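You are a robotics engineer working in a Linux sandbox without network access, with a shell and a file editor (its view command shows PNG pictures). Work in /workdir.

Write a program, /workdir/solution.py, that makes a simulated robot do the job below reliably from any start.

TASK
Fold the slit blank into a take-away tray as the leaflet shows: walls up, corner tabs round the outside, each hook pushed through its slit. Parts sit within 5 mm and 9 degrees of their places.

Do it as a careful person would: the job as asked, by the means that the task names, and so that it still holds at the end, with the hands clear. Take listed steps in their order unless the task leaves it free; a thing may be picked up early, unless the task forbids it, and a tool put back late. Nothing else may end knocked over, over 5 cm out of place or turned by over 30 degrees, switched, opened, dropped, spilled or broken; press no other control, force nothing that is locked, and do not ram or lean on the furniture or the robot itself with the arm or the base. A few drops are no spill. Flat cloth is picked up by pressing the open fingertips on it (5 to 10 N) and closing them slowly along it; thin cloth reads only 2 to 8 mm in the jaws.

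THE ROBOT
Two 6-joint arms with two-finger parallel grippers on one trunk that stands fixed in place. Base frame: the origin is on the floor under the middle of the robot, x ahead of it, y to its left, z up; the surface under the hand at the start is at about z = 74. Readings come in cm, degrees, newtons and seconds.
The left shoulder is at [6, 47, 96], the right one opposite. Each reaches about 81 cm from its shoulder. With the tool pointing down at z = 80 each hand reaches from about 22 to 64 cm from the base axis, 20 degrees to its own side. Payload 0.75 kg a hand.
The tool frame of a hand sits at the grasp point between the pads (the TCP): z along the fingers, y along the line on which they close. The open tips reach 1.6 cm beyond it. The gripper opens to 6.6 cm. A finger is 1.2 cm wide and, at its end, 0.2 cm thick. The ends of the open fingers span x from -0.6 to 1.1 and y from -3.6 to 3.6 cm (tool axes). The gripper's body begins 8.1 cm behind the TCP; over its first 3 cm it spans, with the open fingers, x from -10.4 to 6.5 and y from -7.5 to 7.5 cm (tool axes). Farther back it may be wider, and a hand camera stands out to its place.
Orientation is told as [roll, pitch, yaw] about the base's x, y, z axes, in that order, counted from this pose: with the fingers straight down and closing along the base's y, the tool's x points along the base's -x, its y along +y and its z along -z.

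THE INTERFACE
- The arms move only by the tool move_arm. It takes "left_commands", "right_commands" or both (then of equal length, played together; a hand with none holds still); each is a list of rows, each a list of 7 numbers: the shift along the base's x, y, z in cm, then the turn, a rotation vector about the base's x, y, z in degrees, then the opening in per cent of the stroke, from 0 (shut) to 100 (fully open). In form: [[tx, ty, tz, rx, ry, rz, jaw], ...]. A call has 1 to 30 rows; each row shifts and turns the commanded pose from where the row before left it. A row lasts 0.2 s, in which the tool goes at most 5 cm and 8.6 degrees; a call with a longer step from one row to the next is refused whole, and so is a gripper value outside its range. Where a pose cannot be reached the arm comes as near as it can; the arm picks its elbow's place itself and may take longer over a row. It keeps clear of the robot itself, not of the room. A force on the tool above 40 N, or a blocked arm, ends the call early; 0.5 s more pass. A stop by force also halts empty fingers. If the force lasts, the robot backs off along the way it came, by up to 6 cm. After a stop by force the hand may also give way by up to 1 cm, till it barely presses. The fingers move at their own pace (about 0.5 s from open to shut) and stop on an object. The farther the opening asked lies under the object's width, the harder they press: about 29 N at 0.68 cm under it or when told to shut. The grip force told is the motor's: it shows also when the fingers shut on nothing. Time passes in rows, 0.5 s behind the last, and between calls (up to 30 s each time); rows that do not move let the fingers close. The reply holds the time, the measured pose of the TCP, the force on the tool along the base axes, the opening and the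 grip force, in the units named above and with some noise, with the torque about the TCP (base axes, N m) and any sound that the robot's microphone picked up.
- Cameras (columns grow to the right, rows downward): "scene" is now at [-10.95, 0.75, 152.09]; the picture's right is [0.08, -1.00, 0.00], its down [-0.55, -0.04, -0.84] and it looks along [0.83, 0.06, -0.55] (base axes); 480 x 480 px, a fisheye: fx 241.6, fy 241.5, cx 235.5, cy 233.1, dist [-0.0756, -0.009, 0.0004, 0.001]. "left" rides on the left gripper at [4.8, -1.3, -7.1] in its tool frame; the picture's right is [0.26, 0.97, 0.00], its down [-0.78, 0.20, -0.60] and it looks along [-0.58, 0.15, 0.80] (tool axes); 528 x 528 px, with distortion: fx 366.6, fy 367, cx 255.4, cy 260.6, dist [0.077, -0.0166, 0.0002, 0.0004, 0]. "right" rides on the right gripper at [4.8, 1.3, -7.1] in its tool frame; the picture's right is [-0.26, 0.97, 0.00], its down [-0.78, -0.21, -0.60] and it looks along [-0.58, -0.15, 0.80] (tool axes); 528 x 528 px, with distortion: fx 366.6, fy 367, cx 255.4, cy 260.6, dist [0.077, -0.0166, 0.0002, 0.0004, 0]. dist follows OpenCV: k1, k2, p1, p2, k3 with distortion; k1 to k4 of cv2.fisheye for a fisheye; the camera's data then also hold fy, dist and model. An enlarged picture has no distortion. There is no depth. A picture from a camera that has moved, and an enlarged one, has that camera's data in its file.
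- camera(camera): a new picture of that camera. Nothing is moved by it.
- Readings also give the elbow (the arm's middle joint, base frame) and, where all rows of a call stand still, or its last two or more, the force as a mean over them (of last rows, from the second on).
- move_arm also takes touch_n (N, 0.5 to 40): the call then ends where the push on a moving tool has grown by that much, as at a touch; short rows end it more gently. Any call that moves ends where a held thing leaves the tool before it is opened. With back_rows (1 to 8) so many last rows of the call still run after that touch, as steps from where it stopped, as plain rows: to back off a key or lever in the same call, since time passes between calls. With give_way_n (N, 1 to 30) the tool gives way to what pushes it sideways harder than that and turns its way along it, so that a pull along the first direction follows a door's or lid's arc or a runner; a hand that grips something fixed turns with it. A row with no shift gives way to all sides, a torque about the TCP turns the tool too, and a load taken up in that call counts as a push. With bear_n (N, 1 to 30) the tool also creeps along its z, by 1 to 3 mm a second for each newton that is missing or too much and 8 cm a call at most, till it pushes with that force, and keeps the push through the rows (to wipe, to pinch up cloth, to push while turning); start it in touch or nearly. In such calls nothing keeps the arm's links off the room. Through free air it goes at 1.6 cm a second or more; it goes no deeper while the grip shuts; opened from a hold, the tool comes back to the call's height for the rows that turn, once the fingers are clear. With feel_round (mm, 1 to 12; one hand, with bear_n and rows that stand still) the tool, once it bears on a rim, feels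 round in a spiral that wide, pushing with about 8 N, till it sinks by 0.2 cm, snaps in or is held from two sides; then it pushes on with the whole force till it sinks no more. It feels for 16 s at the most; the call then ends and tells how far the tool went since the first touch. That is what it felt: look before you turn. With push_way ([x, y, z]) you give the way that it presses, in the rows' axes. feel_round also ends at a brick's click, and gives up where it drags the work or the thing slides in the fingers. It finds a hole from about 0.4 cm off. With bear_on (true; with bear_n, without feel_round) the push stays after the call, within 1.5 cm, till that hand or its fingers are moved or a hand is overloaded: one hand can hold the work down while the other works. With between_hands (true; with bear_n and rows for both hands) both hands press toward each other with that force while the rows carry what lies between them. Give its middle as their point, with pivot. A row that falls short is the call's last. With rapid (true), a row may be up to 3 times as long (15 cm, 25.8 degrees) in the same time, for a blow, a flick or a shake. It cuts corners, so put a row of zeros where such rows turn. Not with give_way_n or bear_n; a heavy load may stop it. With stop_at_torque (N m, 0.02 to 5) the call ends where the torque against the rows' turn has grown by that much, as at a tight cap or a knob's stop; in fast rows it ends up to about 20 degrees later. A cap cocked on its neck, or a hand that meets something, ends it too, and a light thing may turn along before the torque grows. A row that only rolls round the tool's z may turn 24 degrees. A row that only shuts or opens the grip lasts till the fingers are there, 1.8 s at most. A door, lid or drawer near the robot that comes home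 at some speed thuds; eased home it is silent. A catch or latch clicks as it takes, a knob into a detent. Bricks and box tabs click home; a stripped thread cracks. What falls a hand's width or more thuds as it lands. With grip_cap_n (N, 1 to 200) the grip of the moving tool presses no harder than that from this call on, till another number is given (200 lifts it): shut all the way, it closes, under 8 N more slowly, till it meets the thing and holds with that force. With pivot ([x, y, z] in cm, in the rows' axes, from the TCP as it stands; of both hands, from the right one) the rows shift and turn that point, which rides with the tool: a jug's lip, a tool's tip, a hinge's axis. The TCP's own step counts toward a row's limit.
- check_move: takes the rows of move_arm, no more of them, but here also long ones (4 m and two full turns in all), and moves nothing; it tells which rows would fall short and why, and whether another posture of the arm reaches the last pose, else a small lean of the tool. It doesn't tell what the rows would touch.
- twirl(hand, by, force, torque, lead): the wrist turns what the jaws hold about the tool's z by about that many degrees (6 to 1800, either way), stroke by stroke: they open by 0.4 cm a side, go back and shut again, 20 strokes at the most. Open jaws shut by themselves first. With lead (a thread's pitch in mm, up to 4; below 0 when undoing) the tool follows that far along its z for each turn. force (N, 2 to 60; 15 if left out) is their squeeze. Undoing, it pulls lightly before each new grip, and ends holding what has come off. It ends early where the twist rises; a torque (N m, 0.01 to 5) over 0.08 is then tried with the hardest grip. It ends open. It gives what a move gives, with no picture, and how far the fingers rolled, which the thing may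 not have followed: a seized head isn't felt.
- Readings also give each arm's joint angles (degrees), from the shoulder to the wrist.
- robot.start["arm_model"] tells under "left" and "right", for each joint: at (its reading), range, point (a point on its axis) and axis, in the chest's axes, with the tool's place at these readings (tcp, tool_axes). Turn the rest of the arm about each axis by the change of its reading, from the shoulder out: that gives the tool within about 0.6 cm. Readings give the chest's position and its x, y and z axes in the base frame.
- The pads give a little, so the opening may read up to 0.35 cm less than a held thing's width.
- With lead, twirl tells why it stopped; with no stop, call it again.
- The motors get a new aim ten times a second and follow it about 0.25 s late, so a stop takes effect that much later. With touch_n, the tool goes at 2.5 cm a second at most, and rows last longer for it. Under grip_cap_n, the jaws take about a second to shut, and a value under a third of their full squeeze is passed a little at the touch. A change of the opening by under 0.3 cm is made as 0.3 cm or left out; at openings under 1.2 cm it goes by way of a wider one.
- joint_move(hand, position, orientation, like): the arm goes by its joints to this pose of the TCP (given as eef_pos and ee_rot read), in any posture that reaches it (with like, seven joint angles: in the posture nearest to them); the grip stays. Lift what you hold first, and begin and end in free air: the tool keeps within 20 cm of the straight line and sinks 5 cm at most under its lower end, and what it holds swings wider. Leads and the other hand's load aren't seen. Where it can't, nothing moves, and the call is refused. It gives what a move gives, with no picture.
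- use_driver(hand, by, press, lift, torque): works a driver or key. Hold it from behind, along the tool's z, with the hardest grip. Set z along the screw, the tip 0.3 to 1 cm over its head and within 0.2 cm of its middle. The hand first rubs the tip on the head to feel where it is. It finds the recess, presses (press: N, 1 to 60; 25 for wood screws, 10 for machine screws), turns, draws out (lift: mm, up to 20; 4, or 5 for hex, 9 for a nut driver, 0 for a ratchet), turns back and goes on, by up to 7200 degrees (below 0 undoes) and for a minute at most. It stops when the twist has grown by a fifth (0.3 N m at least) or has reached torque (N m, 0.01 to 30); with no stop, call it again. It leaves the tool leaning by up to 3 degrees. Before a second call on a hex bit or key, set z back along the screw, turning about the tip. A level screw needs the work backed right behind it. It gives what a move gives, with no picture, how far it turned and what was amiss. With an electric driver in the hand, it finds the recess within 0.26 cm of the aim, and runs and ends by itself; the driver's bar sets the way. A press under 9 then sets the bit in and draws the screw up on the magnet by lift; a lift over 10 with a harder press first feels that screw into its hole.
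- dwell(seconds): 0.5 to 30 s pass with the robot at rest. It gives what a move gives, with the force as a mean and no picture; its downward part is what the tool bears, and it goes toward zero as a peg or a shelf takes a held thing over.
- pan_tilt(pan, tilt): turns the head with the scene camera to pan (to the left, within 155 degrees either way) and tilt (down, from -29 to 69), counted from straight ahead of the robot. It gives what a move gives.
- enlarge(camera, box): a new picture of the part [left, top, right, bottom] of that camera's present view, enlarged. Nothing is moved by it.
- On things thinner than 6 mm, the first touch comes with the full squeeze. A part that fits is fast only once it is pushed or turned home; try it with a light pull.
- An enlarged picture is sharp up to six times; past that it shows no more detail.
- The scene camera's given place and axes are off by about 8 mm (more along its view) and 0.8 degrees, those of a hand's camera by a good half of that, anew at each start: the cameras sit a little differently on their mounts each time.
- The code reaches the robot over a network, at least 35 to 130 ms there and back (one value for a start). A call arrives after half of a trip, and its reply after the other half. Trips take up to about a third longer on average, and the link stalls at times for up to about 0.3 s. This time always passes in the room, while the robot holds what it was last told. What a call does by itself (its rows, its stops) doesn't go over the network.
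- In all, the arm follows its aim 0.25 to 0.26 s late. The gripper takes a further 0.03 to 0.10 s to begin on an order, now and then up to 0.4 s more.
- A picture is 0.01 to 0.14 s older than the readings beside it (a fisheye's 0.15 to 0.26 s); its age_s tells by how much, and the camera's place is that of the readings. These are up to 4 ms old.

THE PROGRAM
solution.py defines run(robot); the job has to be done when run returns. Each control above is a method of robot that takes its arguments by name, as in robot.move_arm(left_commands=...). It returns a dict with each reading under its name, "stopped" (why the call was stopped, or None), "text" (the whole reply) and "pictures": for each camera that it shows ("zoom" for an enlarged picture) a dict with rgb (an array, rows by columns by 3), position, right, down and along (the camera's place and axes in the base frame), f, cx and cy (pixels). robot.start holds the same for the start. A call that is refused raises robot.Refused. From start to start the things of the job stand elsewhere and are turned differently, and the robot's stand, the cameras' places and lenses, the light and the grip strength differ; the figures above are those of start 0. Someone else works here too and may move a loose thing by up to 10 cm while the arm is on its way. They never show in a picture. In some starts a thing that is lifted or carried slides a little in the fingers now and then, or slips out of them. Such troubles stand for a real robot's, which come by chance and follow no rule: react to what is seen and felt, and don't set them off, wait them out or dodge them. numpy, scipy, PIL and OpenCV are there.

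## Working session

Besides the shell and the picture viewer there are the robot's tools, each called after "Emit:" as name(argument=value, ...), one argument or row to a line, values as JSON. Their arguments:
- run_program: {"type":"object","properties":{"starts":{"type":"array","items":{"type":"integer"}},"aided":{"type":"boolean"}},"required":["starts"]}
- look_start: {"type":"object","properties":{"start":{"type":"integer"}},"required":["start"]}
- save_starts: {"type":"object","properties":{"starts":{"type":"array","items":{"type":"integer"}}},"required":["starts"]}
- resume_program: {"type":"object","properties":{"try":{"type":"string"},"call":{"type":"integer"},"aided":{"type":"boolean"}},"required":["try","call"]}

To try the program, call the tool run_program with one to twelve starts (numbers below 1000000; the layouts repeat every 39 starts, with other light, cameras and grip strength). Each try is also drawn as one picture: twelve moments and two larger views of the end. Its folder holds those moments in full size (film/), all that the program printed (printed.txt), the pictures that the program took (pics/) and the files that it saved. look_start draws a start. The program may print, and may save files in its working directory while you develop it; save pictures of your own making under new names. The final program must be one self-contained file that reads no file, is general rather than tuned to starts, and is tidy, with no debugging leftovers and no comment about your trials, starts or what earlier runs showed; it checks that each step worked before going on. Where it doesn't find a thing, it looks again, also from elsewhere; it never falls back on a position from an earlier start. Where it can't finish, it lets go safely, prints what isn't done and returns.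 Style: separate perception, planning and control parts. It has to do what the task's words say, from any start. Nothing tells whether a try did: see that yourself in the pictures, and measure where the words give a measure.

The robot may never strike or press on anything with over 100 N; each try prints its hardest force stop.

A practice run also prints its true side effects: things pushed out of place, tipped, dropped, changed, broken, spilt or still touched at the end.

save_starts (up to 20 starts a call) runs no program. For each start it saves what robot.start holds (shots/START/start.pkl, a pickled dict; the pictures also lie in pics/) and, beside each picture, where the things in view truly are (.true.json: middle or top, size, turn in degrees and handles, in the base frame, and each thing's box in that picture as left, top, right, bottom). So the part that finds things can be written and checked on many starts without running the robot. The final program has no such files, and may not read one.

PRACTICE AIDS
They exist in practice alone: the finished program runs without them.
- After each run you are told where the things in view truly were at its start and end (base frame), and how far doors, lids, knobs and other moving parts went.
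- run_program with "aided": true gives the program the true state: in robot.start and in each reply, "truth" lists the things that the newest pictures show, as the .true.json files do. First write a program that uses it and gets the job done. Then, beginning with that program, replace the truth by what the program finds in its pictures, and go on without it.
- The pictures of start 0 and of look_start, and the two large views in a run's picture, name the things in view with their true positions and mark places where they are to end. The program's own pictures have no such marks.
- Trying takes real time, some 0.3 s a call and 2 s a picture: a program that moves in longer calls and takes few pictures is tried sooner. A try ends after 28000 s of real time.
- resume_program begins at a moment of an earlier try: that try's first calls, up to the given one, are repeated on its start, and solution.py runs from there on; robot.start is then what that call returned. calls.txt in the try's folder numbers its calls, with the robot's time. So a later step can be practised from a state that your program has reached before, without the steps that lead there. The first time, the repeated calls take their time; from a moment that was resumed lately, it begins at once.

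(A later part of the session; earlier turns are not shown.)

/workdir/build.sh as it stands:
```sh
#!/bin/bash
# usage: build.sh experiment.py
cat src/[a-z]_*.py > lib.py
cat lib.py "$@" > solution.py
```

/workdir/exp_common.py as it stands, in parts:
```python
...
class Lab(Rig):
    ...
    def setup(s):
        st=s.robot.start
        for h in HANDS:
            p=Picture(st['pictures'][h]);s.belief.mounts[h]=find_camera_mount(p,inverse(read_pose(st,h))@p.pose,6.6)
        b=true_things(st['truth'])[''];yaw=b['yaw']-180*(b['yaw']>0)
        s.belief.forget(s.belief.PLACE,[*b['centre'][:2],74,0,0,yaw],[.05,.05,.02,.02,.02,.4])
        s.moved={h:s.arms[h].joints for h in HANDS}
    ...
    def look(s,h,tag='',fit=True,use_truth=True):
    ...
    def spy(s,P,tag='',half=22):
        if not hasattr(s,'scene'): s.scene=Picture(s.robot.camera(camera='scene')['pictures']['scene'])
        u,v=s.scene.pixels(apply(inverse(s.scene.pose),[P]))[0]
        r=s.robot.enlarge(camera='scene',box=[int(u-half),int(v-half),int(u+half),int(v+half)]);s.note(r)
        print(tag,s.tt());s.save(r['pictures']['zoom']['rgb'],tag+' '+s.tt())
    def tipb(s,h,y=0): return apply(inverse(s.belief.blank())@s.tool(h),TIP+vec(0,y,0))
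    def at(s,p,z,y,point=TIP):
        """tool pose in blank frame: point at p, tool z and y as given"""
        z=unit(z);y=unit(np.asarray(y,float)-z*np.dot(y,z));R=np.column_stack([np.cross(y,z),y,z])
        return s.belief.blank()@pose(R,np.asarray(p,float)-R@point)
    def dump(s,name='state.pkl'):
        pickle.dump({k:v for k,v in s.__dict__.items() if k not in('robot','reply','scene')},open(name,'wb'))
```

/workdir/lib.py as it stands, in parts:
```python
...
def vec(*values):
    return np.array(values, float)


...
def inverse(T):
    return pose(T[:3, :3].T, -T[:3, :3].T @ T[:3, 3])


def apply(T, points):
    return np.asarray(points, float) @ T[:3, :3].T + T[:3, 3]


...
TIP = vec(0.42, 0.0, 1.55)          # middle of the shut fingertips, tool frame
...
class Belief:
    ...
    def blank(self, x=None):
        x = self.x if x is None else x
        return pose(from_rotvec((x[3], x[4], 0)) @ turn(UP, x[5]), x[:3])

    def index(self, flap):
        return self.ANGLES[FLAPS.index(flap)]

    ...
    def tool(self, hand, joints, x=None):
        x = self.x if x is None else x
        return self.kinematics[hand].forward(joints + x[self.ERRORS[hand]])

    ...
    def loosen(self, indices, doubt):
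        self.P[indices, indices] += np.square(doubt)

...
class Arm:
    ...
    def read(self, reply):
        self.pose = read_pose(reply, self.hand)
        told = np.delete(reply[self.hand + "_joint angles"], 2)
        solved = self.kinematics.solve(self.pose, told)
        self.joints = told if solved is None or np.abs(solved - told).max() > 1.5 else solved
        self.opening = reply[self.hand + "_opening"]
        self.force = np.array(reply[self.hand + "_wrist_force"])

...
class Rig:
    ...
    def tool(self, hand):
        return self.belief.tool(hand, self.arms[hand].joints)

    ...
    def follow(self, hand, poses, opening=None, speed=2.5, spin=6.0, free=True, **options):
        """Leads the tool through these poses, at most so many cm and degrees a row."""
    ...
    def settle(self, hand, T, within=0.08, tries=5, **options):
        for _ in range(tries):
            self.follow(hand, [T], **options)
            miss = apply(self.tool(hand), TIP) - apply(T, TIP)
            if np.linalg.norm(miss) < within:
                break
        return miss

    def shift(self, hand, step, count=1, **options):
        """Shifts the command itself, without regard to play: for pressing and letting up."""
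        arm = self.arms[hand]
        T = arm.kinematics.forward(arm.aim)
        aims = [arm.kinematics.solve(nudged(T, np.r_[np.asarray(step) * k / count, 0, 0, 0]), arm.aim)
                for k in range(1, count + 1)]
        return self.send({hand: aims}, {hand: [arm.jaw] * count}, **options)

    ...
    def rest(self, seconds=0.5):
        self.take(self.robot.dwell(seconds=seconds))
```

View /workdir/m0.png

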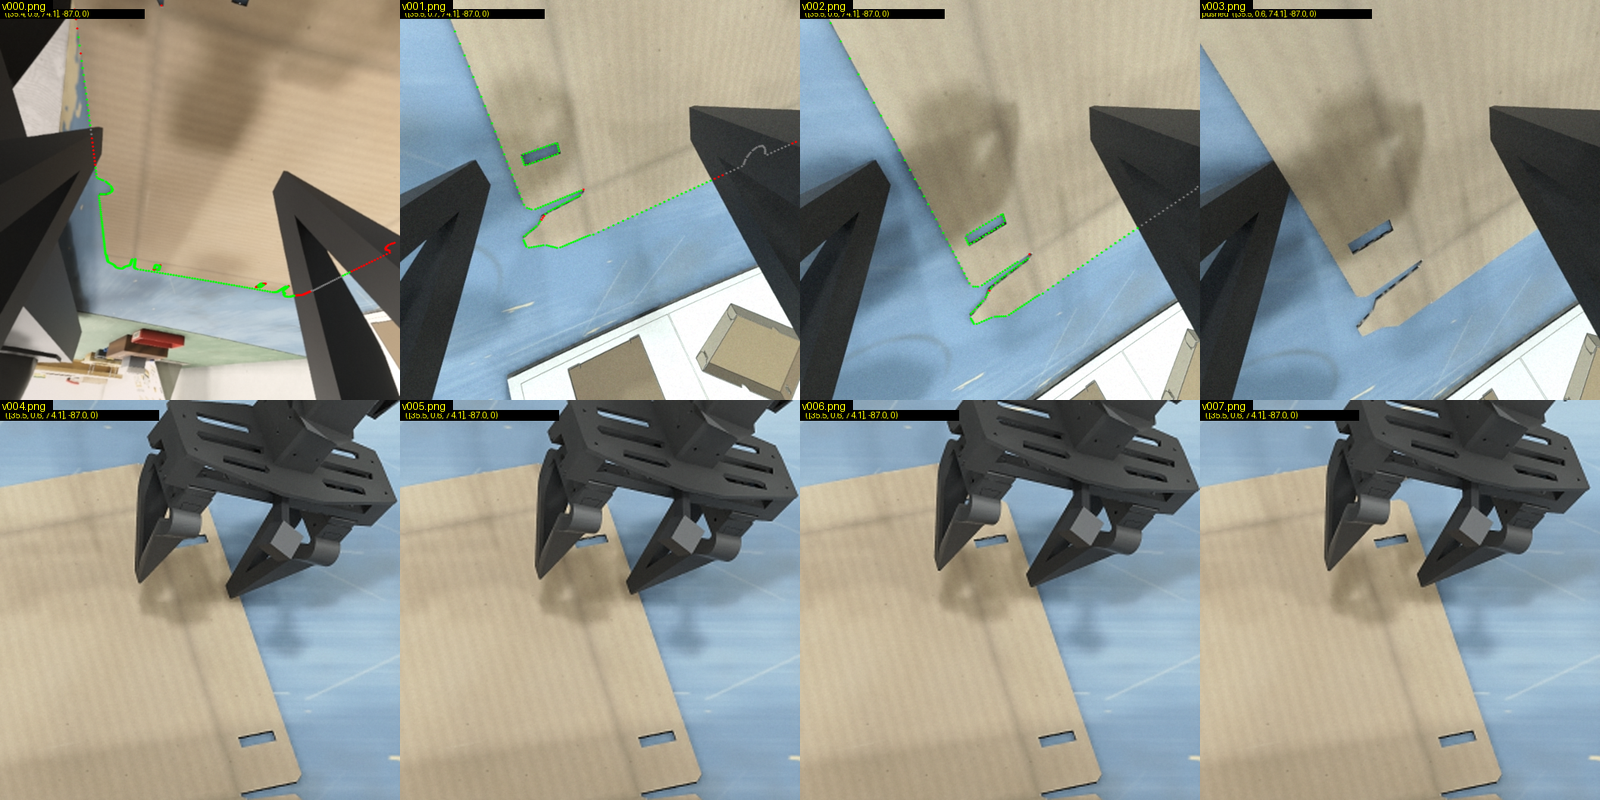

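```bash
cd /workdir; python3 - <<'E'
s=open('exp_common.py').read()
s=s[:s.index("    def dump(s")]+'''    def dump(s,name='state.pkl'):
        B=s.belief
        pickle.dump(dict(x=B.x,P=B.P,mounts=B.mounts,arms={h:{k:v for k,v in a.__dict__.items() if k!='kinematics'} for h,a in s.arms.items()},moved=s.moved),open(name,'wb'))
S=lambda a:np.sin(np.radians(a));C=lambda a:np.cos(np.radians(a))
'''
open('exp_common.py','w').write(s)
E
cat > e1.py <<'E'
def run(robot):
    L=Lab(robot);L.setup()
    robot.pan_tilt(pan=-10,tilt=55)
    z=(S(10),0,-C(10))
    L.follow('left',[L.at((-13,-8,8),z,(0,1,0))]);L.rest();L.look('left')
    L.follow('left',[L.at((-6,0,2),z,(0,1,0))],opening=4)
    L.settle('left',L.at((-6,0,.5),z,(0,1,0)))
    L.shift('left',(0,0,-1.1),4);print('press',L.tipb('left'),L.arms['left'].force)
    L.belief.loosen([0,1,5],[.3,.3,1])
    pt=TIP+vec(0,-3.3-.16,0);y=(-1,0,0);Rb=L.belief.blank()[:3,:3]
    def st(t): print(t,apply(inverse(L.belief.blank())@L.tool('right'),pt),Rb.T@L.arms['right'].force,L.arms['left'].force)
    for a,push in((30,1.0),(45,1.0),(55,1.0),(15,1.2),(45,1.6)):
        print('---',a,push)
        z=(-S(a),0,-C(a))
        L.follow('right',[L.at((20,3,3),z,y,pt)]);L.rest();L.look('right')
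        L.settle('right',L.at((19.6,3,.4),z,y,pt));L.rest();L.look('right')
        L.follow('right',[L.at((19.4,3,-.1),z,y,pt)],free=False);st('down')
        L.follow('right',[L.at((19.0,3,-.1),z,y,pt)],free=False);st('in')
        for k in range(3): L.shift('right',Rb@vec(-push/3,0,0),2);st('push')
        for k in range(6):
            L.shift('right',Rb@vec(0,0,.35),3);st('lift')
        L.spy(apply(L.belief.blank(),(17,3,1)))
        if L.true['end',1]>3: break
    L.dump()
E
./build.sh exp_common.py e1.py
```

```text
(no output)
```

Emit:
run_program(
  starts=[33],
  aided=true,
)

```text
start 33: the program ran to its end; ended at 56 s after 55 calls; force stops 0; side effects: hooked tray is still touched; hooked tray right is still touched; picture: runs/011_start33/film.png
truly, at the start (base frame, cm): slit tray blank middle [35.4, 0.9, 74.1], turned -87.0 degrees; slit tray blank back left hook middle [47.1, 20.6, 74.1], turned to 0.0 degrees (shut 90.0, open 0.0); slit tray blank left end wall middle [34.4, 17.8, 74.1], turned to 0.0 degrees (shut 90.0, open 0.0); slit tray blank back left corner tab middle [47.3, 18.4, 74.1], turned to 0.0 degrees (shut 90.0, open 0.0); slit tray blank right end wall middle [36.4, -16.1, 74.1], turned to 0.0 degrees (shut 90.0, open 0.0); slit tray blank front right corner tab middle [23.4, -16.7, 74.1], turned to 0.0 degrees (shut 90.0, open 0.0); slit tray blank back side wall middle [48.1, 1.6, 74.1], turned to 0.0 degrees (shut 90.0, open 0.0); slit tray blank back right corner tab middle [49.2, -15.2, 74.1], turned to 0.0 degrees (shut 90.0, open 0.0); slit tray blank front side wall middle [22.6, 0.1, 74.1], turned to 0.0 degrees (shut 90.0, open 0.0); slit tray blank back right hook middle [49.3, -17.4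, 74.1], turned to 0.0 degrees (shut 90.0, open 0.0)
truly, at the end (base frame, cm): slit tray blank middle [35.5, 0.6, 74.1], turned -87.0 degrees; slit tray blank right end wall middle [36.5, -16.3, 74.4], turned to 9.0 degrees (shut 90.0, open 0.0); slit tray blank back right corner tab middle [49.4, -15.4, 74.1], turned to 0.0 degrees (shut 90.0, open 0.0); slit tray blank back right hook middle [49.5, -17.6, 74.1], turned to -0.0 degrees (shut 90.0, open 0.0); slit tray blank left end wall middle [34.5, 17.5, 74.1], turned to 0.0 degrees (shut 90.0, open 0.0); slit tray blank back side wall middle [48.3, 1.3, 74.1], turned to 0.0 degrees (shut 90.0, open 0.0); slit tray blank front side wall middle [22.8, -0.2, 74.1], turned to 0.0 degrees (shut 90.0, open 0.0); slit tray blank front right corner tab middle [23.6, -17.0, 74.1], turned to 0.0 degrees (shut 90.0, open 0.0); slit tray blank front left corner tab middle [21.6, 16.6, 74.1], turned to 0.0 degrees (shut 90.0, open 0.0); slit tray blank front right hook middle [23.8, -19.2, 74.1], turned to -0.0 degrees (shut 90.0, open 0.0); tray leaflet middle [74.6, -3.1, 87.3], turned -98.0 degrees
truly, parts that move: slit tray blank back left hook turns from 90 (shut) to 0 (open) degrees: 0 at the start, 0 to 0 on the way, -0 at the end; slit tray blank left end wall turns from 90 (shut) to 0 (open) degrees: 0 at the start, 0 to 0 on the way, 0 at the end; slit tray blank back left corner tab turns from 90 (shut) to 0 (open) degrees: 0 at the start, 0 to 0 on the way, 0 at the end; slit tray blank right end wall turns from 90 (shut) to 0 (open) degrees: 0 at the start, 0 to 9 on the way, 9 at the end; slit tray blank front right corner tab turns from 90 (shut) to 0 (open) degrees: 0 at the start, 0 to 0 on the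 way, 0 at the end; slit tray blank back side wall turns from 90 (shut) to 0 (open) degrees: 0 at the start, 0 to 0 on the way, 0 at the end; slit tray blank back right corner tab turns from 90 (shut) to 0 (open) degrees: 0 at the start, 0 to 0 on the way, 0 at the end; slit tray blank front side wall turns from 90 (shut) to 0 (open) degrees: 0 at the start, 0 to 0 on the way, 0 at the end
 left 356 0.82 corr [ 0.09  0.22 -0.38  0.71 -0.83 -1.41] tip [-13.59  -8.18   7.24]  ([35.4, 0.9, 74.1], -87.0, 0)
press [-5.81  0.17  0.02] [-5.   8.3 13.5]
--- 30 1.0
 right 171 0.94 corr [-0.68  0.33 -0.72 -2.69 -3.08  6.38] tip [16.92  1.82  3.5 ]  ([35.5, 0.7, 74.1], -87.0, 0)
 right 161 0.98 corr [ 0.03 -0.03 -0.09 -0.17 -0.43 -0.04] tip [16.61  2.9   1.95]  ([35.5, 0.6, 74.1], -87.0, 0)
down [19.47  3.11 -0.12] [ 5.09 -7.88  6.4 ] [-4.3  7.2 11. ]
in [18.95  3.14  0.  ] [ 4.58 -8.05  3.8 ] [-5.7  7.9 12.1]
push [18.84  3.3   0.07] [ 5.79 -7.92  4.6 ] [-4.7  7.1 12. ]
push [18.27  3.32  0.1 ] [ 4.55 -8.65  4.1 ] [-5.8  7.4 12. ]
push [17.98  3.4   0.1 ] [ 5.02 -7.27  5.3 ] [-5.   7.8 11. ]
lift [17.94  3.37  0.09] [ 3.76 -6.51  1.6 ] [-4.6  7.4 11.3]
lift [17.95  3.34  0.08] [ 1.   -1.96 -1.8 ] [-5.1  7.7 11.1]
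lift [18.02  3.2   0.11] [-0.11  1.71 -6.7 ] [-4.7  6.5 11.4]
lift [18.1   3.09  0.33] [-0.86  0.75 -7.5 ] [-4.5  6.6 11.2]
lift [18.08  3.12  0.68] [-0.71 -0.26 -7.5 ] [-4.4  6.4 10.5]
lift [18.09  3.12  0.95] [-0.37  0.52 -7.8 ] [-5.3  7.3 10.7]
  ([35.5, 0.6, 74.1], -87.0, 0)
--- 45 1.0
 right 305 0.86 corr [-0.03  0.03  0.13  0.32 -0.07  0.27] tip [17.47  3.13  5.95]  ([35.5, 0.6, 74.1], -87.0, 0)
 right 175 0.90 corr [ 0.06  0.05  0.03  0.02 -0.13  0.18] tip [17.15  2.93  2.92]  ([35.5, 0.6, 74.1], -87.0, 0)
down [19.54  2.84 -0.05] [  7.55 -12.61  11.9 ] [-4.6  7.2  9.9]
in [19.42  2.98 -0.04] [ 10.61 -11.57  13.5 ] [-4.7  6.9 10.9]
push [19.23  3.22 -0.05] [  8.98 -12.09  12.6 ] [-5.5  6.2 10.3]
push [18.99  3.46 -0.04] [ 11.1 -11.7  12.8] [-4.7  7.1 10.4]
push [18.91  4.03 -0.05] [ 9.24 -7.1  11.2 ] [-5.1  8.2 11.6]
lift [18.93  3.97 -0.07] [ 5.36 -2.89  4.3 ] [-5.   7.6 10.8]
lift [18.93  3.89 -0.04] [ 4.06  0.99 -0.4 ] [-5.2  7.9 12.5]
lift [18.92  3.69 -0.04] [ 2.53  4.27 -4.8 ] [-4.8  7.7 12.6]
lift [18.88  3.61  0.07] [ 1.17  7.05 -8.4 ] [-4.   7.7 13.6]
lift [18.9   3.62  0.31] [ 0.68  9.08 -9.7 ] [-5.3  7.3 12.8]
lift [18.83  3.63  0.69] [-0.25 10.43 -9.6 ] [-4.6  7.3 12.3]
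 E+=9 ([35.5, 0.6, 74.1], -87.0, 0)
```

```bash
cd /workdir && ls && cat build.sh && cat src/a_geom.py src/b_blank.py
```

```text
build.sh
dev.py
e1.py
exp_common.py
exp_data.py
f1.py
f2.py
fit18.pkl
geo.py
lib.py
lib0.py
m0.png
mont.py
pics
runs
shape.py
shots
solution.py
src
start0
t1.py
t2.py
t3.py
t4.py
t5.py
v.sh
#!/bin/bash
# usage: build.sh experiment.py
cat src/[a-z]_*.py > lib.py
cat lib.py "$@" > solution.py
import numpy as np
import cv2
from scipy.ndimage import map_coordinates
from scipy.spatial.transform import Rotation

HANDS = ("left", "right")
UP = np.array([0.0, 0.0, 1.0])


# ---------------------------------------------------------------- geometry

def vec(*values):
    return np.array(values, float)


def unit(v):
    return np.asarray(v, float) / np.linalg.norm(v)


def turn(axis, degrees):
    return cv2.Rodrigues(unit(axis) * np.radians(degrees))[0]


def from_rotvec(degrees):
    return cv2.Rodrigues(np.radians(np.asarray(degrees, float)))[0]


def to_rotvec(R):
    return Rotation.from_matrix(R).as_rotvec(degrees=True)


def pose(R=None, p=(0, 0, 0)):
    T = np.eye(4)
    if R is not None:
        T[:3, :3] = R
    T[:3, 3] = p
    return T


def inverse(T):
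    return pose(T[:3, :3].T, -T[:3, :3].T @ T[:3, 3])


def apply(T, points):
    return np.asarray(points, float) @ T[:3, :3].T + T[:3, 3]


def about(point, axis, degrees):
    """The turn about a line, as a pose."""
    R = turn(axis, degrees)
    return pose(R, point - R @ point)


def difference(A, B):
    """Shift (cm) and turn (degrees) that take pose B to pose A."""
    return np.r_[A[:3, 3] - B[:3, 3], to_rotvec(A[:3, :3] @ B[:3, :3].T)]


def nudged(T, step):
    return pose(from_rotvec(step[3:]) @ T[:3, :3], T[:3, 3] + step[:3])


def between(A, B, share):
    return nudged(A, difference(B, A) * share)


def wrap(degrees, period=360.0):
    return (degrees + period / 2) % period - period / 2


# ---------------------------------------------------------------- the robot's build

TOOL_DOWN = np.diag([-1.0, 1.0, -1.0])
STROKE = 6.6
TIP = vec(0.42, 0.0, 1.55)          # middle of the shut fingertips, tool frame
TIP_HALF_WIDTH, TIP_THICKNESS = 0.5, 0.16


def read_pose(reply, hand):
    R = Rotation.from_euler("xyz", reply[hand + "_ee_rot"], degrees=True).as_matrix()
    return pose(R @ TOOL_DOWN, reply[hand + "_eef_pos"])


class Kinematics:
    """One arm: waist, shoulder, elbow and a three-joint wrist."""
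    UPPER, OFFSET, FOREARM, HAND = 30.0, 6.0, 30.0, 20.0
    FLANGE = np.array([[0.0, 0, 1], [0, 1, 0], [-1, 0, 0]])

    def __init__(self, start, hand):
        model = start["arm_model"][hand]
        self.shoulder = vec(*model["point"][1]) + vec(0, 0, round(start["chest position"][2], 1))
        self.sense = np.sign(model["axis"][0][2])
        self.limits = np.delete(np.array(model["range"]), 2, axis=0)

    def chain(self, q):
        """Tool pose, and a point and the axis of each joint."""
        x, y = vec(1, 0, 0), vec(0, 1, 0)
        waist = turn(UP, self.sense * q[0])
        upper = waist @ turn(y, q[1])
        elbow = self.shoulder + upper @ vec(self.OFFSET, 0, self.UPPER)
        fore = upper @ turn(y, q[2] - 90)
        wrist = elbow + fore[:, 0] * self.FOREARM
        rolled = fore @ turn(x, self.sense * q[3])
        hand = rolled @ turn(y, q[4])
        R = hand @ turn(x, self.sense * q[5]) @ self.FLANGE
        points = np.array([self.shoulder, self.shoulder, elbow, wrist, wrist, wrist])
        axes = np.array([self.sense * UP, waist[:, 1], waist[:, 1], self.sense * fore[:, 0],
                         rolled[:, 1], self.sense * hand[:, 0]])
        return pose(R, wrist + R[:, 2] * self.HAND), points, axes

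    def forward(self, q):
        return self.chain(q)[0]

    def jacobian(self, q):
        """Shift (cm) and turn (degrees) of the tool for a degree of each joint."""
        T, points, axes = self.chain(q)
        return np.vstack([np.radians(np.cross(axes, T[:3, 3] - points)).T, axes.T])

    def solve(self, T, near=None):
        """Joint angles with the elbow up, or None beyond the arm's length."""
        w = T[:3, 3] - T[:3, 2] * self.HAND - self.shoulder
        upper, reach = np.hypot(self.UPPER, self.OFFSET), np.linalg.norm(w)
        if reach >= upper + self.FOREARM:
            return None
        lean = np.degrees(np.arctan2(self.OFFSET, self.UPPER))
        bend = np.degrees(np.arccos((reach**2 - upper**2 - self.FOREARM**2) / (2 * upper * self.FOREARM)))
        rise = np.degrees(np.arccos((reach**2 + upper**2 - self.FOREARM**2) / (2 * upper * reach)))
        heading = np.degrees(np.arctan2(w[1], w[0]))
        q1 = np.degrees(np.arctan2(np.hypot(w[0], w[1]), w[2])) - rise - lean
        q2 = bend + lean
        W = (turn(UP, heading) @ turn((0, 1, 0), q1 + q2 - 90)).T @ T[:3, :3] @ self.FLANGE.T
        pitch = np.degrees(np.arccos(np.clip(W[0, 0], -1, 1)))
        roll = np.degrees(np.arctan2(W[1, 0], -W[2, 0]))
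        spin = np.degrees(np.arctan2(W[0, 1], W[0, 2]))
        s = self.sense
        options = [vec(s * heading, q1, q2, s * roll, pitch, s * spin),
                   vec(s * heading, q1, q2, s * wrap(roll + 180), -pitch, s * wrap(spin + 180))]
        if near is None:
            return options[0]
        for q in options:
            q[[3, 5]] = near[[3, 5]] + wrap(q[[3, 5]] - near[[3, 5]])
        return min(options, key=lambda q: np.abs(q - near).sum())

    def margin(self, q):
        """Degrees left to the nearest joint limit or to the stretched arm."""
        if q is None:
            return -90.0
        return min((q - self.limits[:, 0]).min(), (self.limits[:, 1] - q).min(), q[2] - 22.0)


# ---------------------------------------------------------------- the blank
# Its own frame: x along the long side, y along the short side, z up from the table.

CARD = 0.16
END_CREASE, SIDE_CREASE, TAB_CREASE, HOOK_CREASE = 15.05, 10.9, 15.31, 18.51
WALL, HOOK_LENGTH, HOOK_MIDDLE = 3.79, 1.1, 12.9
SLIT = (16.05, 18.09, 7.33, 8.02)
CORNERS = ((1, 1), (1, -1), (-1, 1), (-1, -1))


class Panel:
    """A flat piece of the blank, hinged to its parent; rings keep the card on their left."""

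    def __init__(self, parent, crease, outward, rings, cut):
        self.parent, self.outward = parent, vec(*outward, 0)
        self.crease = vec(*crease, CARD / 2)
        self.axis = np.cross(self.outward, UP)
        self.rings = [np.array(ring, float) for ring in rings]
        self.cut = [(np.array(a, float), np.array(b, float)) for line in cut for a, b in zip(line, line[1:])]


def build_panels():
    def mirrored(line, sx, sy):
        line = [(sx * x, sy * y) for x, y in line]
        return line if sx * sy > 0 else line[::-1]

    e, s, t, h = END_CREASE, SIDE_CREASE, TAB_CREASE, HOOK_CREASE
    end_top, side_top = e + WALL, s + WALL
    end = [(e, -10.8), (end_top - 0.38, -10.8), (end_top, -10.42),
           (end_top, 10.42), (end_top - 0.38, 10.8), (e, 10.8)]
    x0, x1, y0, y1 = SLIT
    slit = [(x0, y0), (x0, y1), (x1, y1), (x1, y0), (x0, y0)]
    slits = [slit, mirrored(slit, 1, -1)]
    notch = [(1.27 * np.cos(a), side_top - 1.27 * np.sin(a)) for a in np.linspace(0, np.pi, 7)]
    rim = [(t, side_top)] + notch + [(-t, side_top)]
    tab_low = [(t, 11.18), (17.77, 11.42), (h, 12.06)]
    tab_high = [(h, 13.7), (17.77, 14.46), (t, 14.58)]
    hook = [(h, 12.06), (h + HOOK_LENGTH, 12.49), (h + HOOK_LENGTH, 13.3), (h, 13.7)]

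    panels = {"base": Panel(None, (0, 0), (1, 0), [[(e, -s), (e, s), (-e, s), (-e, -s)]], [])}
    for k in (1, -1):
        lines = [mirrored(line, k, 1) for line in [end] + slits]
        panels["end", k] = Panel("base", (k * e, 0), (k, 0), lines, lines)
    for k in (1, -1):
        panels["side", k] = Panel("base", (0, k * s), (0, k), [mirrored([(e, s)] + rim + [(-e, s)], 1, k)],
                                  [mirrored(rim, 1, k)])
    for sx, sy in CORNERS:
        panels["tab", sx, sy] = Panel(("side", sy), (sx * t, sy * HOOK_MIDDLE), (sx, 0),
                                      [mirrored(tab_low + tab_high, sx, sy)],
                                      [mirrored(tab_low, sx, sy), mirrored(tab_high, sx, sy)])
    for sx, sy in CORNERS:
        line = mirrored(hook, sx, sy)
        panels["hook", sx, sy] = Panel(("tab", sx, sy), (sx * h, sy * HOOK_MIDDLE), (sx, 0), [line], [line])
    return panels


PANELS = build_panels()
FLAPS = [name for name in PANELS if name != "base"]


def fold(angles):
    """Where each panel has got to from the flat, for these crease angles (in the order of FLAPS)."""
    frames = {"base": np.eye(4)}
    for name, angle in zip(FLAPS, angles):
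        panel = PANELS[name]
        frames[name] = frames[panel.parent] @ about(panel.crease, panel.axis, angle)
    return frames
```

```bash
cd /workdir && cat src/c_cam.py src/d_fit.py
```

```text
# ---------------------------------------------------------------- perception: pictures

class Picture:
    def __init__(self, data):
        self.rgb = np.asarray(data["rgb"])
        self.size = self.rgb.shape[0]
        u, _, v = np.linalg.svd(np.column_stack([data["right"], data["down"], data["along"]]))
        self.pose = pose(u @ v, data["position"])
        self.focal = vec(data["f"], data.get("fy", data["f"]))
        self.centre = vec(data["cx"], data["cy"])
        self.model, self.dist = data.get("model"), data.get("dist")
        smooth = cv2.GaussianBlur(self.rgb.astype(np.float32), (0, 0), 0.7)
        self.grey = smooth.mean(axis=2)
        self.brown = (smooth[..., 0] - smooth[..., 2]) / (smooth.sum(axis=2) + 40)

    def pixels(self, X):
        """Pixels of points given in the camera's frame; points outside its cone land far off."""
        depth = np.maximum(X[:, 2], 1e-3)
        x = X[:, :2] / depth[:, None]
        r = np.linalg.norm(x, axis=1) + 1e-9
        d = self.dist
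        if self.model == "fisheye":
            a = np.arctan(r)
            x = x * (a * (1 + d[0] * a**2 + d[1] * a**4 + d[2] * a**6 + d[3] * a**8) / r)[:, None]
        elif self.model is not None:
            a, b, r2 = x[:, 0], x[:, 1], np.minimum(r, 1.5)**2
            k = 1 + d[0] * r2 + d[1] * r2**2 + d[4] * r2**3
            x = np.c_[a * k + 2 * d[2] * a * b + d[3] * (r2 + 2 * a * a),
                      b * k + d[2] * (r2 + 2 * b * b) + 2 * d[3] * a * b]
        return np.clip(x * self.focal + self.centre, -1e4, 1e4)

    def inside(self, uv, border=4):
        return ((uv > border) & (uv < self.size - 1 - border)).all(axis=-1)


def sample(image, uv):
    return map_coordinates(image, [uv[..., 1], uv[..., 0]], order=1, mode="nearest")


def best_step(score, offsets):
    """Sub-pixel place and height of each row's highest value."""
    k = np.clip(score.argmax(axis=1), 1, score.shape[1] - 2)
    rows = np.arange(len(k))
    a, b, c = score[rows, k - 1], score[rows, k], score[rows, k + 1]
    shift = np.clip(0.5 * (a - c) / np.minimum(a - 2 * b + c, -1e-9), -1, 1)
    return offsets[k] + shift * (offsets[1] - offsets[0]), b


def steps_along(image, uv, normal, reach):
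    """How much the image falls along each normal, at every half pixel within reach."""
    offsets = np.arange(-np.ceil(reach) - 1, np.ceil(reach) + 1.01, 0.5)
    profile = sample(image, uv[:, None] + offsets[None, :, None] * normal[:, None])
    return profile[:, :-4] - profile[:, 4:], offsets[2:-2]


def finger_outline(opening):
    """Points and tangents of both fingertips' outline as the hand's camera sees it (tool frame)."""
    points, tangents = [], []
    for side in (1, -1):
        y = opening / 2 - 0.025
        outer = vec(TIP[0] + TIP_HALF_WIDTH, side * (y + TIP_THICKNESS), TIP[2])
        near = vec(TIP[0] + TIP_HALF_WIDTH, side * y, TIP[2])
        far = vec(TIP[0] - TIP_HALF_WIDTH, side * y, TIP[2])
        for a, b, shares in ((outer + 2.5 * vec(0.2, side * 0.433, -1), outer, np.linspace(0.04, 0.96, 16)),
                             (near, far, np.linspace(0.12, 0.88, 10)),
                             (far, far + 3 * vec(-0.35, side * 0.094, -1), np.linspace(0.04, 0.96, 16))):
            points.append(a + shares[:, None] * (b - a))
            tangents.append(np.tile(unit(b - a) * side, (len(shares), 1)))
    return np.vstack(points), np.vstack(tangents)


def find_camera_mount(picture, mount, opening):
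    """The hand camera's true place on the tool, from the outline of its open fingers; None if unseen."""
    points, tangents = finger_outline(opening)

    def seen(step, at=points):
        return picture.pixels(apply(inverse(nudged(mount, step)), at))

    def normals(step):
        along = seen(step, points + 0.01 * tangents) - seen(step)
        return np.c_[-along[:, 1], along[:, 0]] / np.linalg.norm(along, axis=1)[:, None]

    dark = np.minimum(cv2.GaussianBlur(picture.grey, (0, 0), 2), 90)
    normal = normals(np.zeros(6))

    def contrast(step):
        uv = seen(step)
        return (sample(dark, uv + 4 * normal) - sample(dark, uv - 4 * normal)).mean()

    R = mount[:3, :3]
    across = np.arange(-1.6, 1.61, 0.12)
    step = max((np.r_[R @ vec(x, y, z), 0, 0, 0] for z in np.arange(-1.5, 1.51, 0.5) for x in across for y in across),
               key=contrast)
    prior = np.diag(1 / vec(0.5, 0.5, 0.5, 0.3, 0.3, 0.3)**2) * 0.25
    for reach in (12, 8, 5, 3, 3):
        uv, normal = seen(step), normals(step)
        offset, height = best_step(*steps_along(-picture.grey, uv, normal, reach))
        J = np.column_stack([((seen(step + 0.01 * e) - uv) * normal).sum(axis=1) / 0.01 for e in np.eye(6)])
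        change = np.zeros(6)
        for _ in range(5):
            weight = (height > 10) / (1 + ((offset - J @ change) / (reach / 5))**2)
            change = np.linalg.solve((J.T * weight) @ J + prior, (J.T * weight) @ offset - prior @ step)
        step = step + change
    matched = ((height > 10) & (np.abs(offset) < 1)).reshape(2, -1).mean(axis=1)
    return nudged(mount, step) if matched.min() > 0.7 else None


# ---------------------------------------------------------------- perception: the blank's edges

class Outline:
    """Points on the blank's cut edges, and which of them a camera can see."""

    def __init__(self):
        points, normals, owner, weight = [], [], [], []
        for index, panel in enumerate(PANELS.values()):
            for a, b in panel.cut:
                length = np.linalg.norm(b - a)
                count = int(max(3, length / (0.16 if length < 3.5 else 0.4)))
                margin = min(0.25, 0.13 / length)
                for share in np.linspace(margin, 1 - margin, count):
                    points.append([*(a + share * (b - a)), CARD / 2])
                    normals.append([(b - a)[1] / length, -(b - a)[0] / length, 0])
                    owner.append(index)
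        self.points, self.normals, self.owner = np.array(points), np.array(normals), np.array(owner)

    def placed(self, frames, points, owner):
        T = np.array(list(frames.values()))[owner]
        return np.einsum("nij,nj->ni", T[:, :3, :3], points) + T[:, :3, 3]

    def turned(self, frames, vectors, owner):
        return np.einsum("nij,nj->ni", np.array(list(frames.values()))[owner, :3, :3], vectors)

    @staticmethod
    def first_hit(frames, eye, targets, skip):
        """For rays from the eye through the targets: the nearest panel hit, and at what share of the way."""
        nearest, which = np.full(len(targets), np.inf), np.full(len(targets), -1)
        for index, (name, panel) in enumerate(PANELS.items()):
            back = inverse(frames[name])
            start = apply(back, eye)
            ray = apply(back, targets) - start
            share = (CARD / 2 - start[2]) / np.where(np.abs(ray[:, 2]) < 1e-9, 1e-9, ray[:, 2])
            spot = start[:2] + share[:, None] * ray[:, :2]
            crossings = np.zeros(len(targets), int)
            for ring in panel.rings:
                a, b = ring[:, None], np.roll(ring, -1, axis=0)[:, None]
                spans = (a[..., 1] > spot[:, 1]) != (b[..., 1] > spot[:, 1])
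                rise = np.where(spans, b[..., 1] - a[..., 1], 1)
                crossings += (spans & (spot[:, 0] < a[..., 0] + (spot[:, 1] - a[..., 1]) / rise
                                       * (b[..., 0] - a[..., 0]))).sum(axis=0)
            hit = (crossings % 2 == 1) & (share > 0) & (share < nearest) & (skip != index)
            nearest[hit], which[hit] = share[hit], index
        return nearest, which


OUTLINE = Outline()


class Belief:
    """What is known of the blank (pose, crease angles) and of the errors in the robot's readings.

    One Gaussian over all of it; each picture narrows it by fitting the blank's cut edges.
    """
    PLACE, ANGLES = np.arange(0, 6), np.arange(6, 18)
    ERRORS = {"left": np.arange(18, 24), "right": np.arange(24, 30), "scene": np.arange(30, 36)}
    JOINT_DOUBT = vec(0.6, 0.8, 0.8, 1.5, 1.5, 2.5)

    def __init__(self, kinematics):
        self.kinematics = kinematics
        self.mounts = {}
        self.x = np.zeros(36)
        self.P = np.diag(np.r_[3, 3, 0.3, 0.02, 0.02, 6, np.full(12, 0.3), self.JOINT_DOUBT, self.JOINT_DOUBT,
                               0.6, 0.6, 0.8, 0.6, 0.6, 0.6]**2)

    def blank(self, x=None):
        x = self.x if x is None else x
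        return pose(from_rotvec((x[3], x[4], 0)) @ turn(UP, x[5]), x[:3])

    def index(self, flap):
        return self.ANGLES[FLAPS.index(flap)]

    def angle(self, flap):
        return self.x[self.index(flap)]

    def frames(self, x=None):
        x = self.x if x is None else x
        T = self.blank(x)
        return {name: T @ frame for name, frame in fold(x[self.ANGLES]).items()}

    def tool(self, hand, joints, x=None):
        x = self.x if x is None else x
        return self.kinematics[hand].forward(joints + x[self.ERRORS[hand]])

    def camera(self, source, picture, joints, x=None):
        x = self.x if x is None else x
        if source == "scene":
            return nudged(picture.pose, x[self.ERRORS["scene"]])
        return self.tool(source, joints, x) @ self.mounts[source]

    def loosen(self, indices, doubt):
        self.P[indices, indices] += np.square(doubt)

    def forget(self, indices, values, doubt):
        self.x[indices] = values
        self.P[indices, :] = 0
        self.P[:, indices] = 0
        self.P[indices, indices] = np.square(doubt)


class EdgeFit:
    """Fits a belief to one picture."""

    def __init__(self, belief, picture, source, joints=None):
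        self.belief, self.picture, self.source, self.joints = belief, picture, source, joints
        self.free = np.r_[belief.PLACE, belief.ANGLES, belief.ERRORS[source]]
        self.dark = cv2.dilate((cv2.GaussianBlur(picture.rgb.max(axis=2), (0, 0), 1.5) < 52).astype(np.uint8),
                               np.ones((5, 5), np.uint8)).astype(np.float32)

    def project(self, x, points, owner):
        camera = self.belief.camera(self.source, self.picture, self.joints, x)
        return self.picture.pixels(apply(inverse(camera), OUTLINE.placed(self.belief.frames(x), points, owner)))

    def edges(self, x, border=4):
        """The edge points in view: place on their panels, pixels, pixel normals, and whether card lies behind."""
        frames = self.belief.frames(x)
        camera = self.belief.camera(self.source, self.picture, self.joints, x)
        eye = camera[:3, 3]
        world = OUTLINE.placed(frames, OUTLINE.points, OUTLINE.owner)
        keep = np.flatnonzero(self.picture.inside(self.picture.pixels(apply(inverse(camera), world)), border))
        world, points, flat, owner = world[keep], OUTLINE.points[keep], OUTLINE.normals[keep], OUTLINE.owner[keep]
        outward = OUTLINE.turned(frames, flat, owner)
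        face = OUTLINE.turned(frames, np.tile(UP, (len(keep), 1)), owner)
        tangent = np.cross(face, outward)
        ray = world - eye
        ray /= np.linalg.norm(ray, axis=1)[:, None]
        across = np.cross(tangent, ray)
        length = np.linalg.norm(across, axis=1)
        across *= (np.sign((across * outward).sum(axis=1)) / (length + 1e-9))[:, None]
        rim = np.sign((across * face).sum(axis=1))
        cut_seen = (outward * ray).sum(axis=1) < 0
        points = points + np.outer(rim * np.where(cut_seen, 0.25, 0.5) * CARD, UP)
        world = OUTLINE.placed(frames, points, owner)
        covered = np.zeros(len(keep), bool)
        behind = np.zeros(len(keep), int)
        for offset in (-0.08, 0.1, 0.2):
            share, _ = OUTLINE.first_hit(frames, eye, world + offset * across, owner)
            covered |= share < 0.998
            behind += np.isfinite(share) & (offset > 0)
        uv = self.picture.pixels(apply(inverse(camera), world))
        along = self.picture.pixels(apply(inverse(camera), world + 0.01 * tangent)) - uv
        out = self.picture.pixels(apply(inverse(camera), world + 0.01 * across)) - uv
        normal = np.c_[-along[:, 1], along[:, 0]] / (np.linalg.norm(along, axis=1)[:, None] + 1e-9)
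        normal *= np.sign((normal * out).sum(axis=1))[:, None]
        good = ~covered & (length > 0.3) & (behind != 1)
        return points[good], owner[good], uv[good], normal[good], behind[good] == 2

    def jacobian(self, x, points, owner, uv):
        J = np.zeros((len(uv), 2, len(x)))
        for k in self.free:
            moved = x.copy()
            moved[k] += 0.01
            J[:, :, k] = (self.project(moved, points, owner) - uv) / 0.01
        return J

    def rough(self, x, rng):
        """A search through the belief's range for the state whose outline has card inside and table outside."""
        P = self.belief.P
        points, owner, uv, normal, on_card = self.edges(x, border=-30)
        points, owner, uv, normal = points[~on_card], owner[~on_card], uv[~on_card], normal[~on_card]
        if len(uv) < 10:
            return x, 4.0
        J = self.jacobian(x, points, owner, uv)
        root = np.linalg.cholesky(P + 1e-10 * np.eye(len(x)))
        _, size, ways = np.linalg.svd((J @ root).reshape(-1, len(x)), full_matrices=False)
        size = size / np.sqrt(len(uv))
        ways = ways[:max(1, int((size > 1.0).sum()))]
        moves = (J @ root @ ways.T).astype(np.float32)
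        mean, spread = np.zeros(len(ways)), np.eye(len(ways)) * 1.4
        width = size[0]
        last = self.picture.size - 1
        for _ in range(8):
            blur = float(np.clip(width / 3, 1.5, 8))
            smooth = cv2.GaussianBlur(self.picture.brown, (0, 0), blur)
            lit = cv2.GaussianBlur(self.dark, (0, 0), blur / 2) < 0.2
            gx, gy = (np.pad(-blur * np.gradient(smooth, axis=a)[1:-1, 1:-1], 1) * lit for a in (1, 0))
            tries = mean + rng.standard_normal((700, len(ways))) @ spread.T
            at = np.clip(np.rint(uv[:, :, None] + moves @ tries.T.astype(np.float32)), 0, last).astype(int)
            step = gx[at[:, 1], at[:, 0]] * normal[:, :1] + gy[at[:, 1], at[:, 0]] * normal[:, 1:]
            score = np.clip(step / 0.08, -1, 1).sum(axis=0) - 0.5 * (tries**2).sum(axis=1)
            best = tries[np.argsort(-score)[:35]]
            mean = best.mean(axis=0)
            spread = np.linalg.cholesky(1.5 * np.atleast_2d(np.cov(best.T)) + 1e-8 * np.eye(len(ways)))
            width = np.sqrt(np.square(moves @ spread).sum() / len(uv))
            if width < 2.5:
                break
        return x + root @ ways.T @ mean, width

    def match(self, uv, normal, on_card, reach):
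        """Offset along each normal to the nearest fitting edge, and whether there is one."""
        colour, offsets = steps_along(self.picture.brown, uv, normal, reach)
        shade, _ = steps_along(np.log(self.picture.grey + 10), uv, normal, reach)
        score = np.where(on_card[:, None], np.abs(shade) / 0.07, colour / 0.035)
        near = np.exp(-0.5 * (offsets / reach)**2)
        offset, _ = best_step(np.minimum(score, 3 + 0.3 * score) * near, offsets)
        height = score[np.arange(len(uv)), np.abs(offsets - offset[:, None]).argmin(axis=1)]
        spot = uv + offset[:, None] * normal
        lit = (sample(self.dark, spot) < 0.5) & self.picture.inside(spot)
        return offset, (height > 1) & lit, sample(self.dark, uv) < 0.5

    def run(self, seed=0):
        belief = self.belief
        x, width = self.rough(belief.x.copy(), np.random.default_rng(seed))
        information = np.linalg.inv(belief.P)
        H = information
        for reach in (np.clip(3 * width, 8, 20), 8, 6, 4, 3, 3):
            points, owner, uv, normal, on_card = self.edges(x)
            if len(uv) < 10:
                self.share, self.count = 0.0, 0
                return self
            offset, found, lit = self.match(uv, normal, on_card, reach)
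            J = np.einsum("nik,ni->nk", self.jacobian(x, points, owner, uv), normal)
            trust = found * np.where(on_card, 0.4, 1.0) / 2.0**2
            change = np.zeros(len(x))
            for _ in range(6):
                weight = trust / (1 + ((offset - J @ change) / (reach / 4))**2)
                H = (J.T * weight) @ J + information
                change = np.linalg.solve(H, (J.T * weight) @ offset - information @ (x - belief.x))
            x = x + change
        self.x, self.P = x, np.linalg.inv(H)
        self.owner, self.on_card, self.lit, self.uv = owner, on_card, lit, uv
        self.hit = found & (np.abs(offset - J @ change) < 1.5)
        self.count = int(self.hit.sum())
        self.share = (self.hit & ~on_card).sum() / max(1, (lit & ~on_card).sum())
        return self

    def accept(self):
        self.belief.x, self.belief.P = self.x, (self.P + self.P.T) / 2
```

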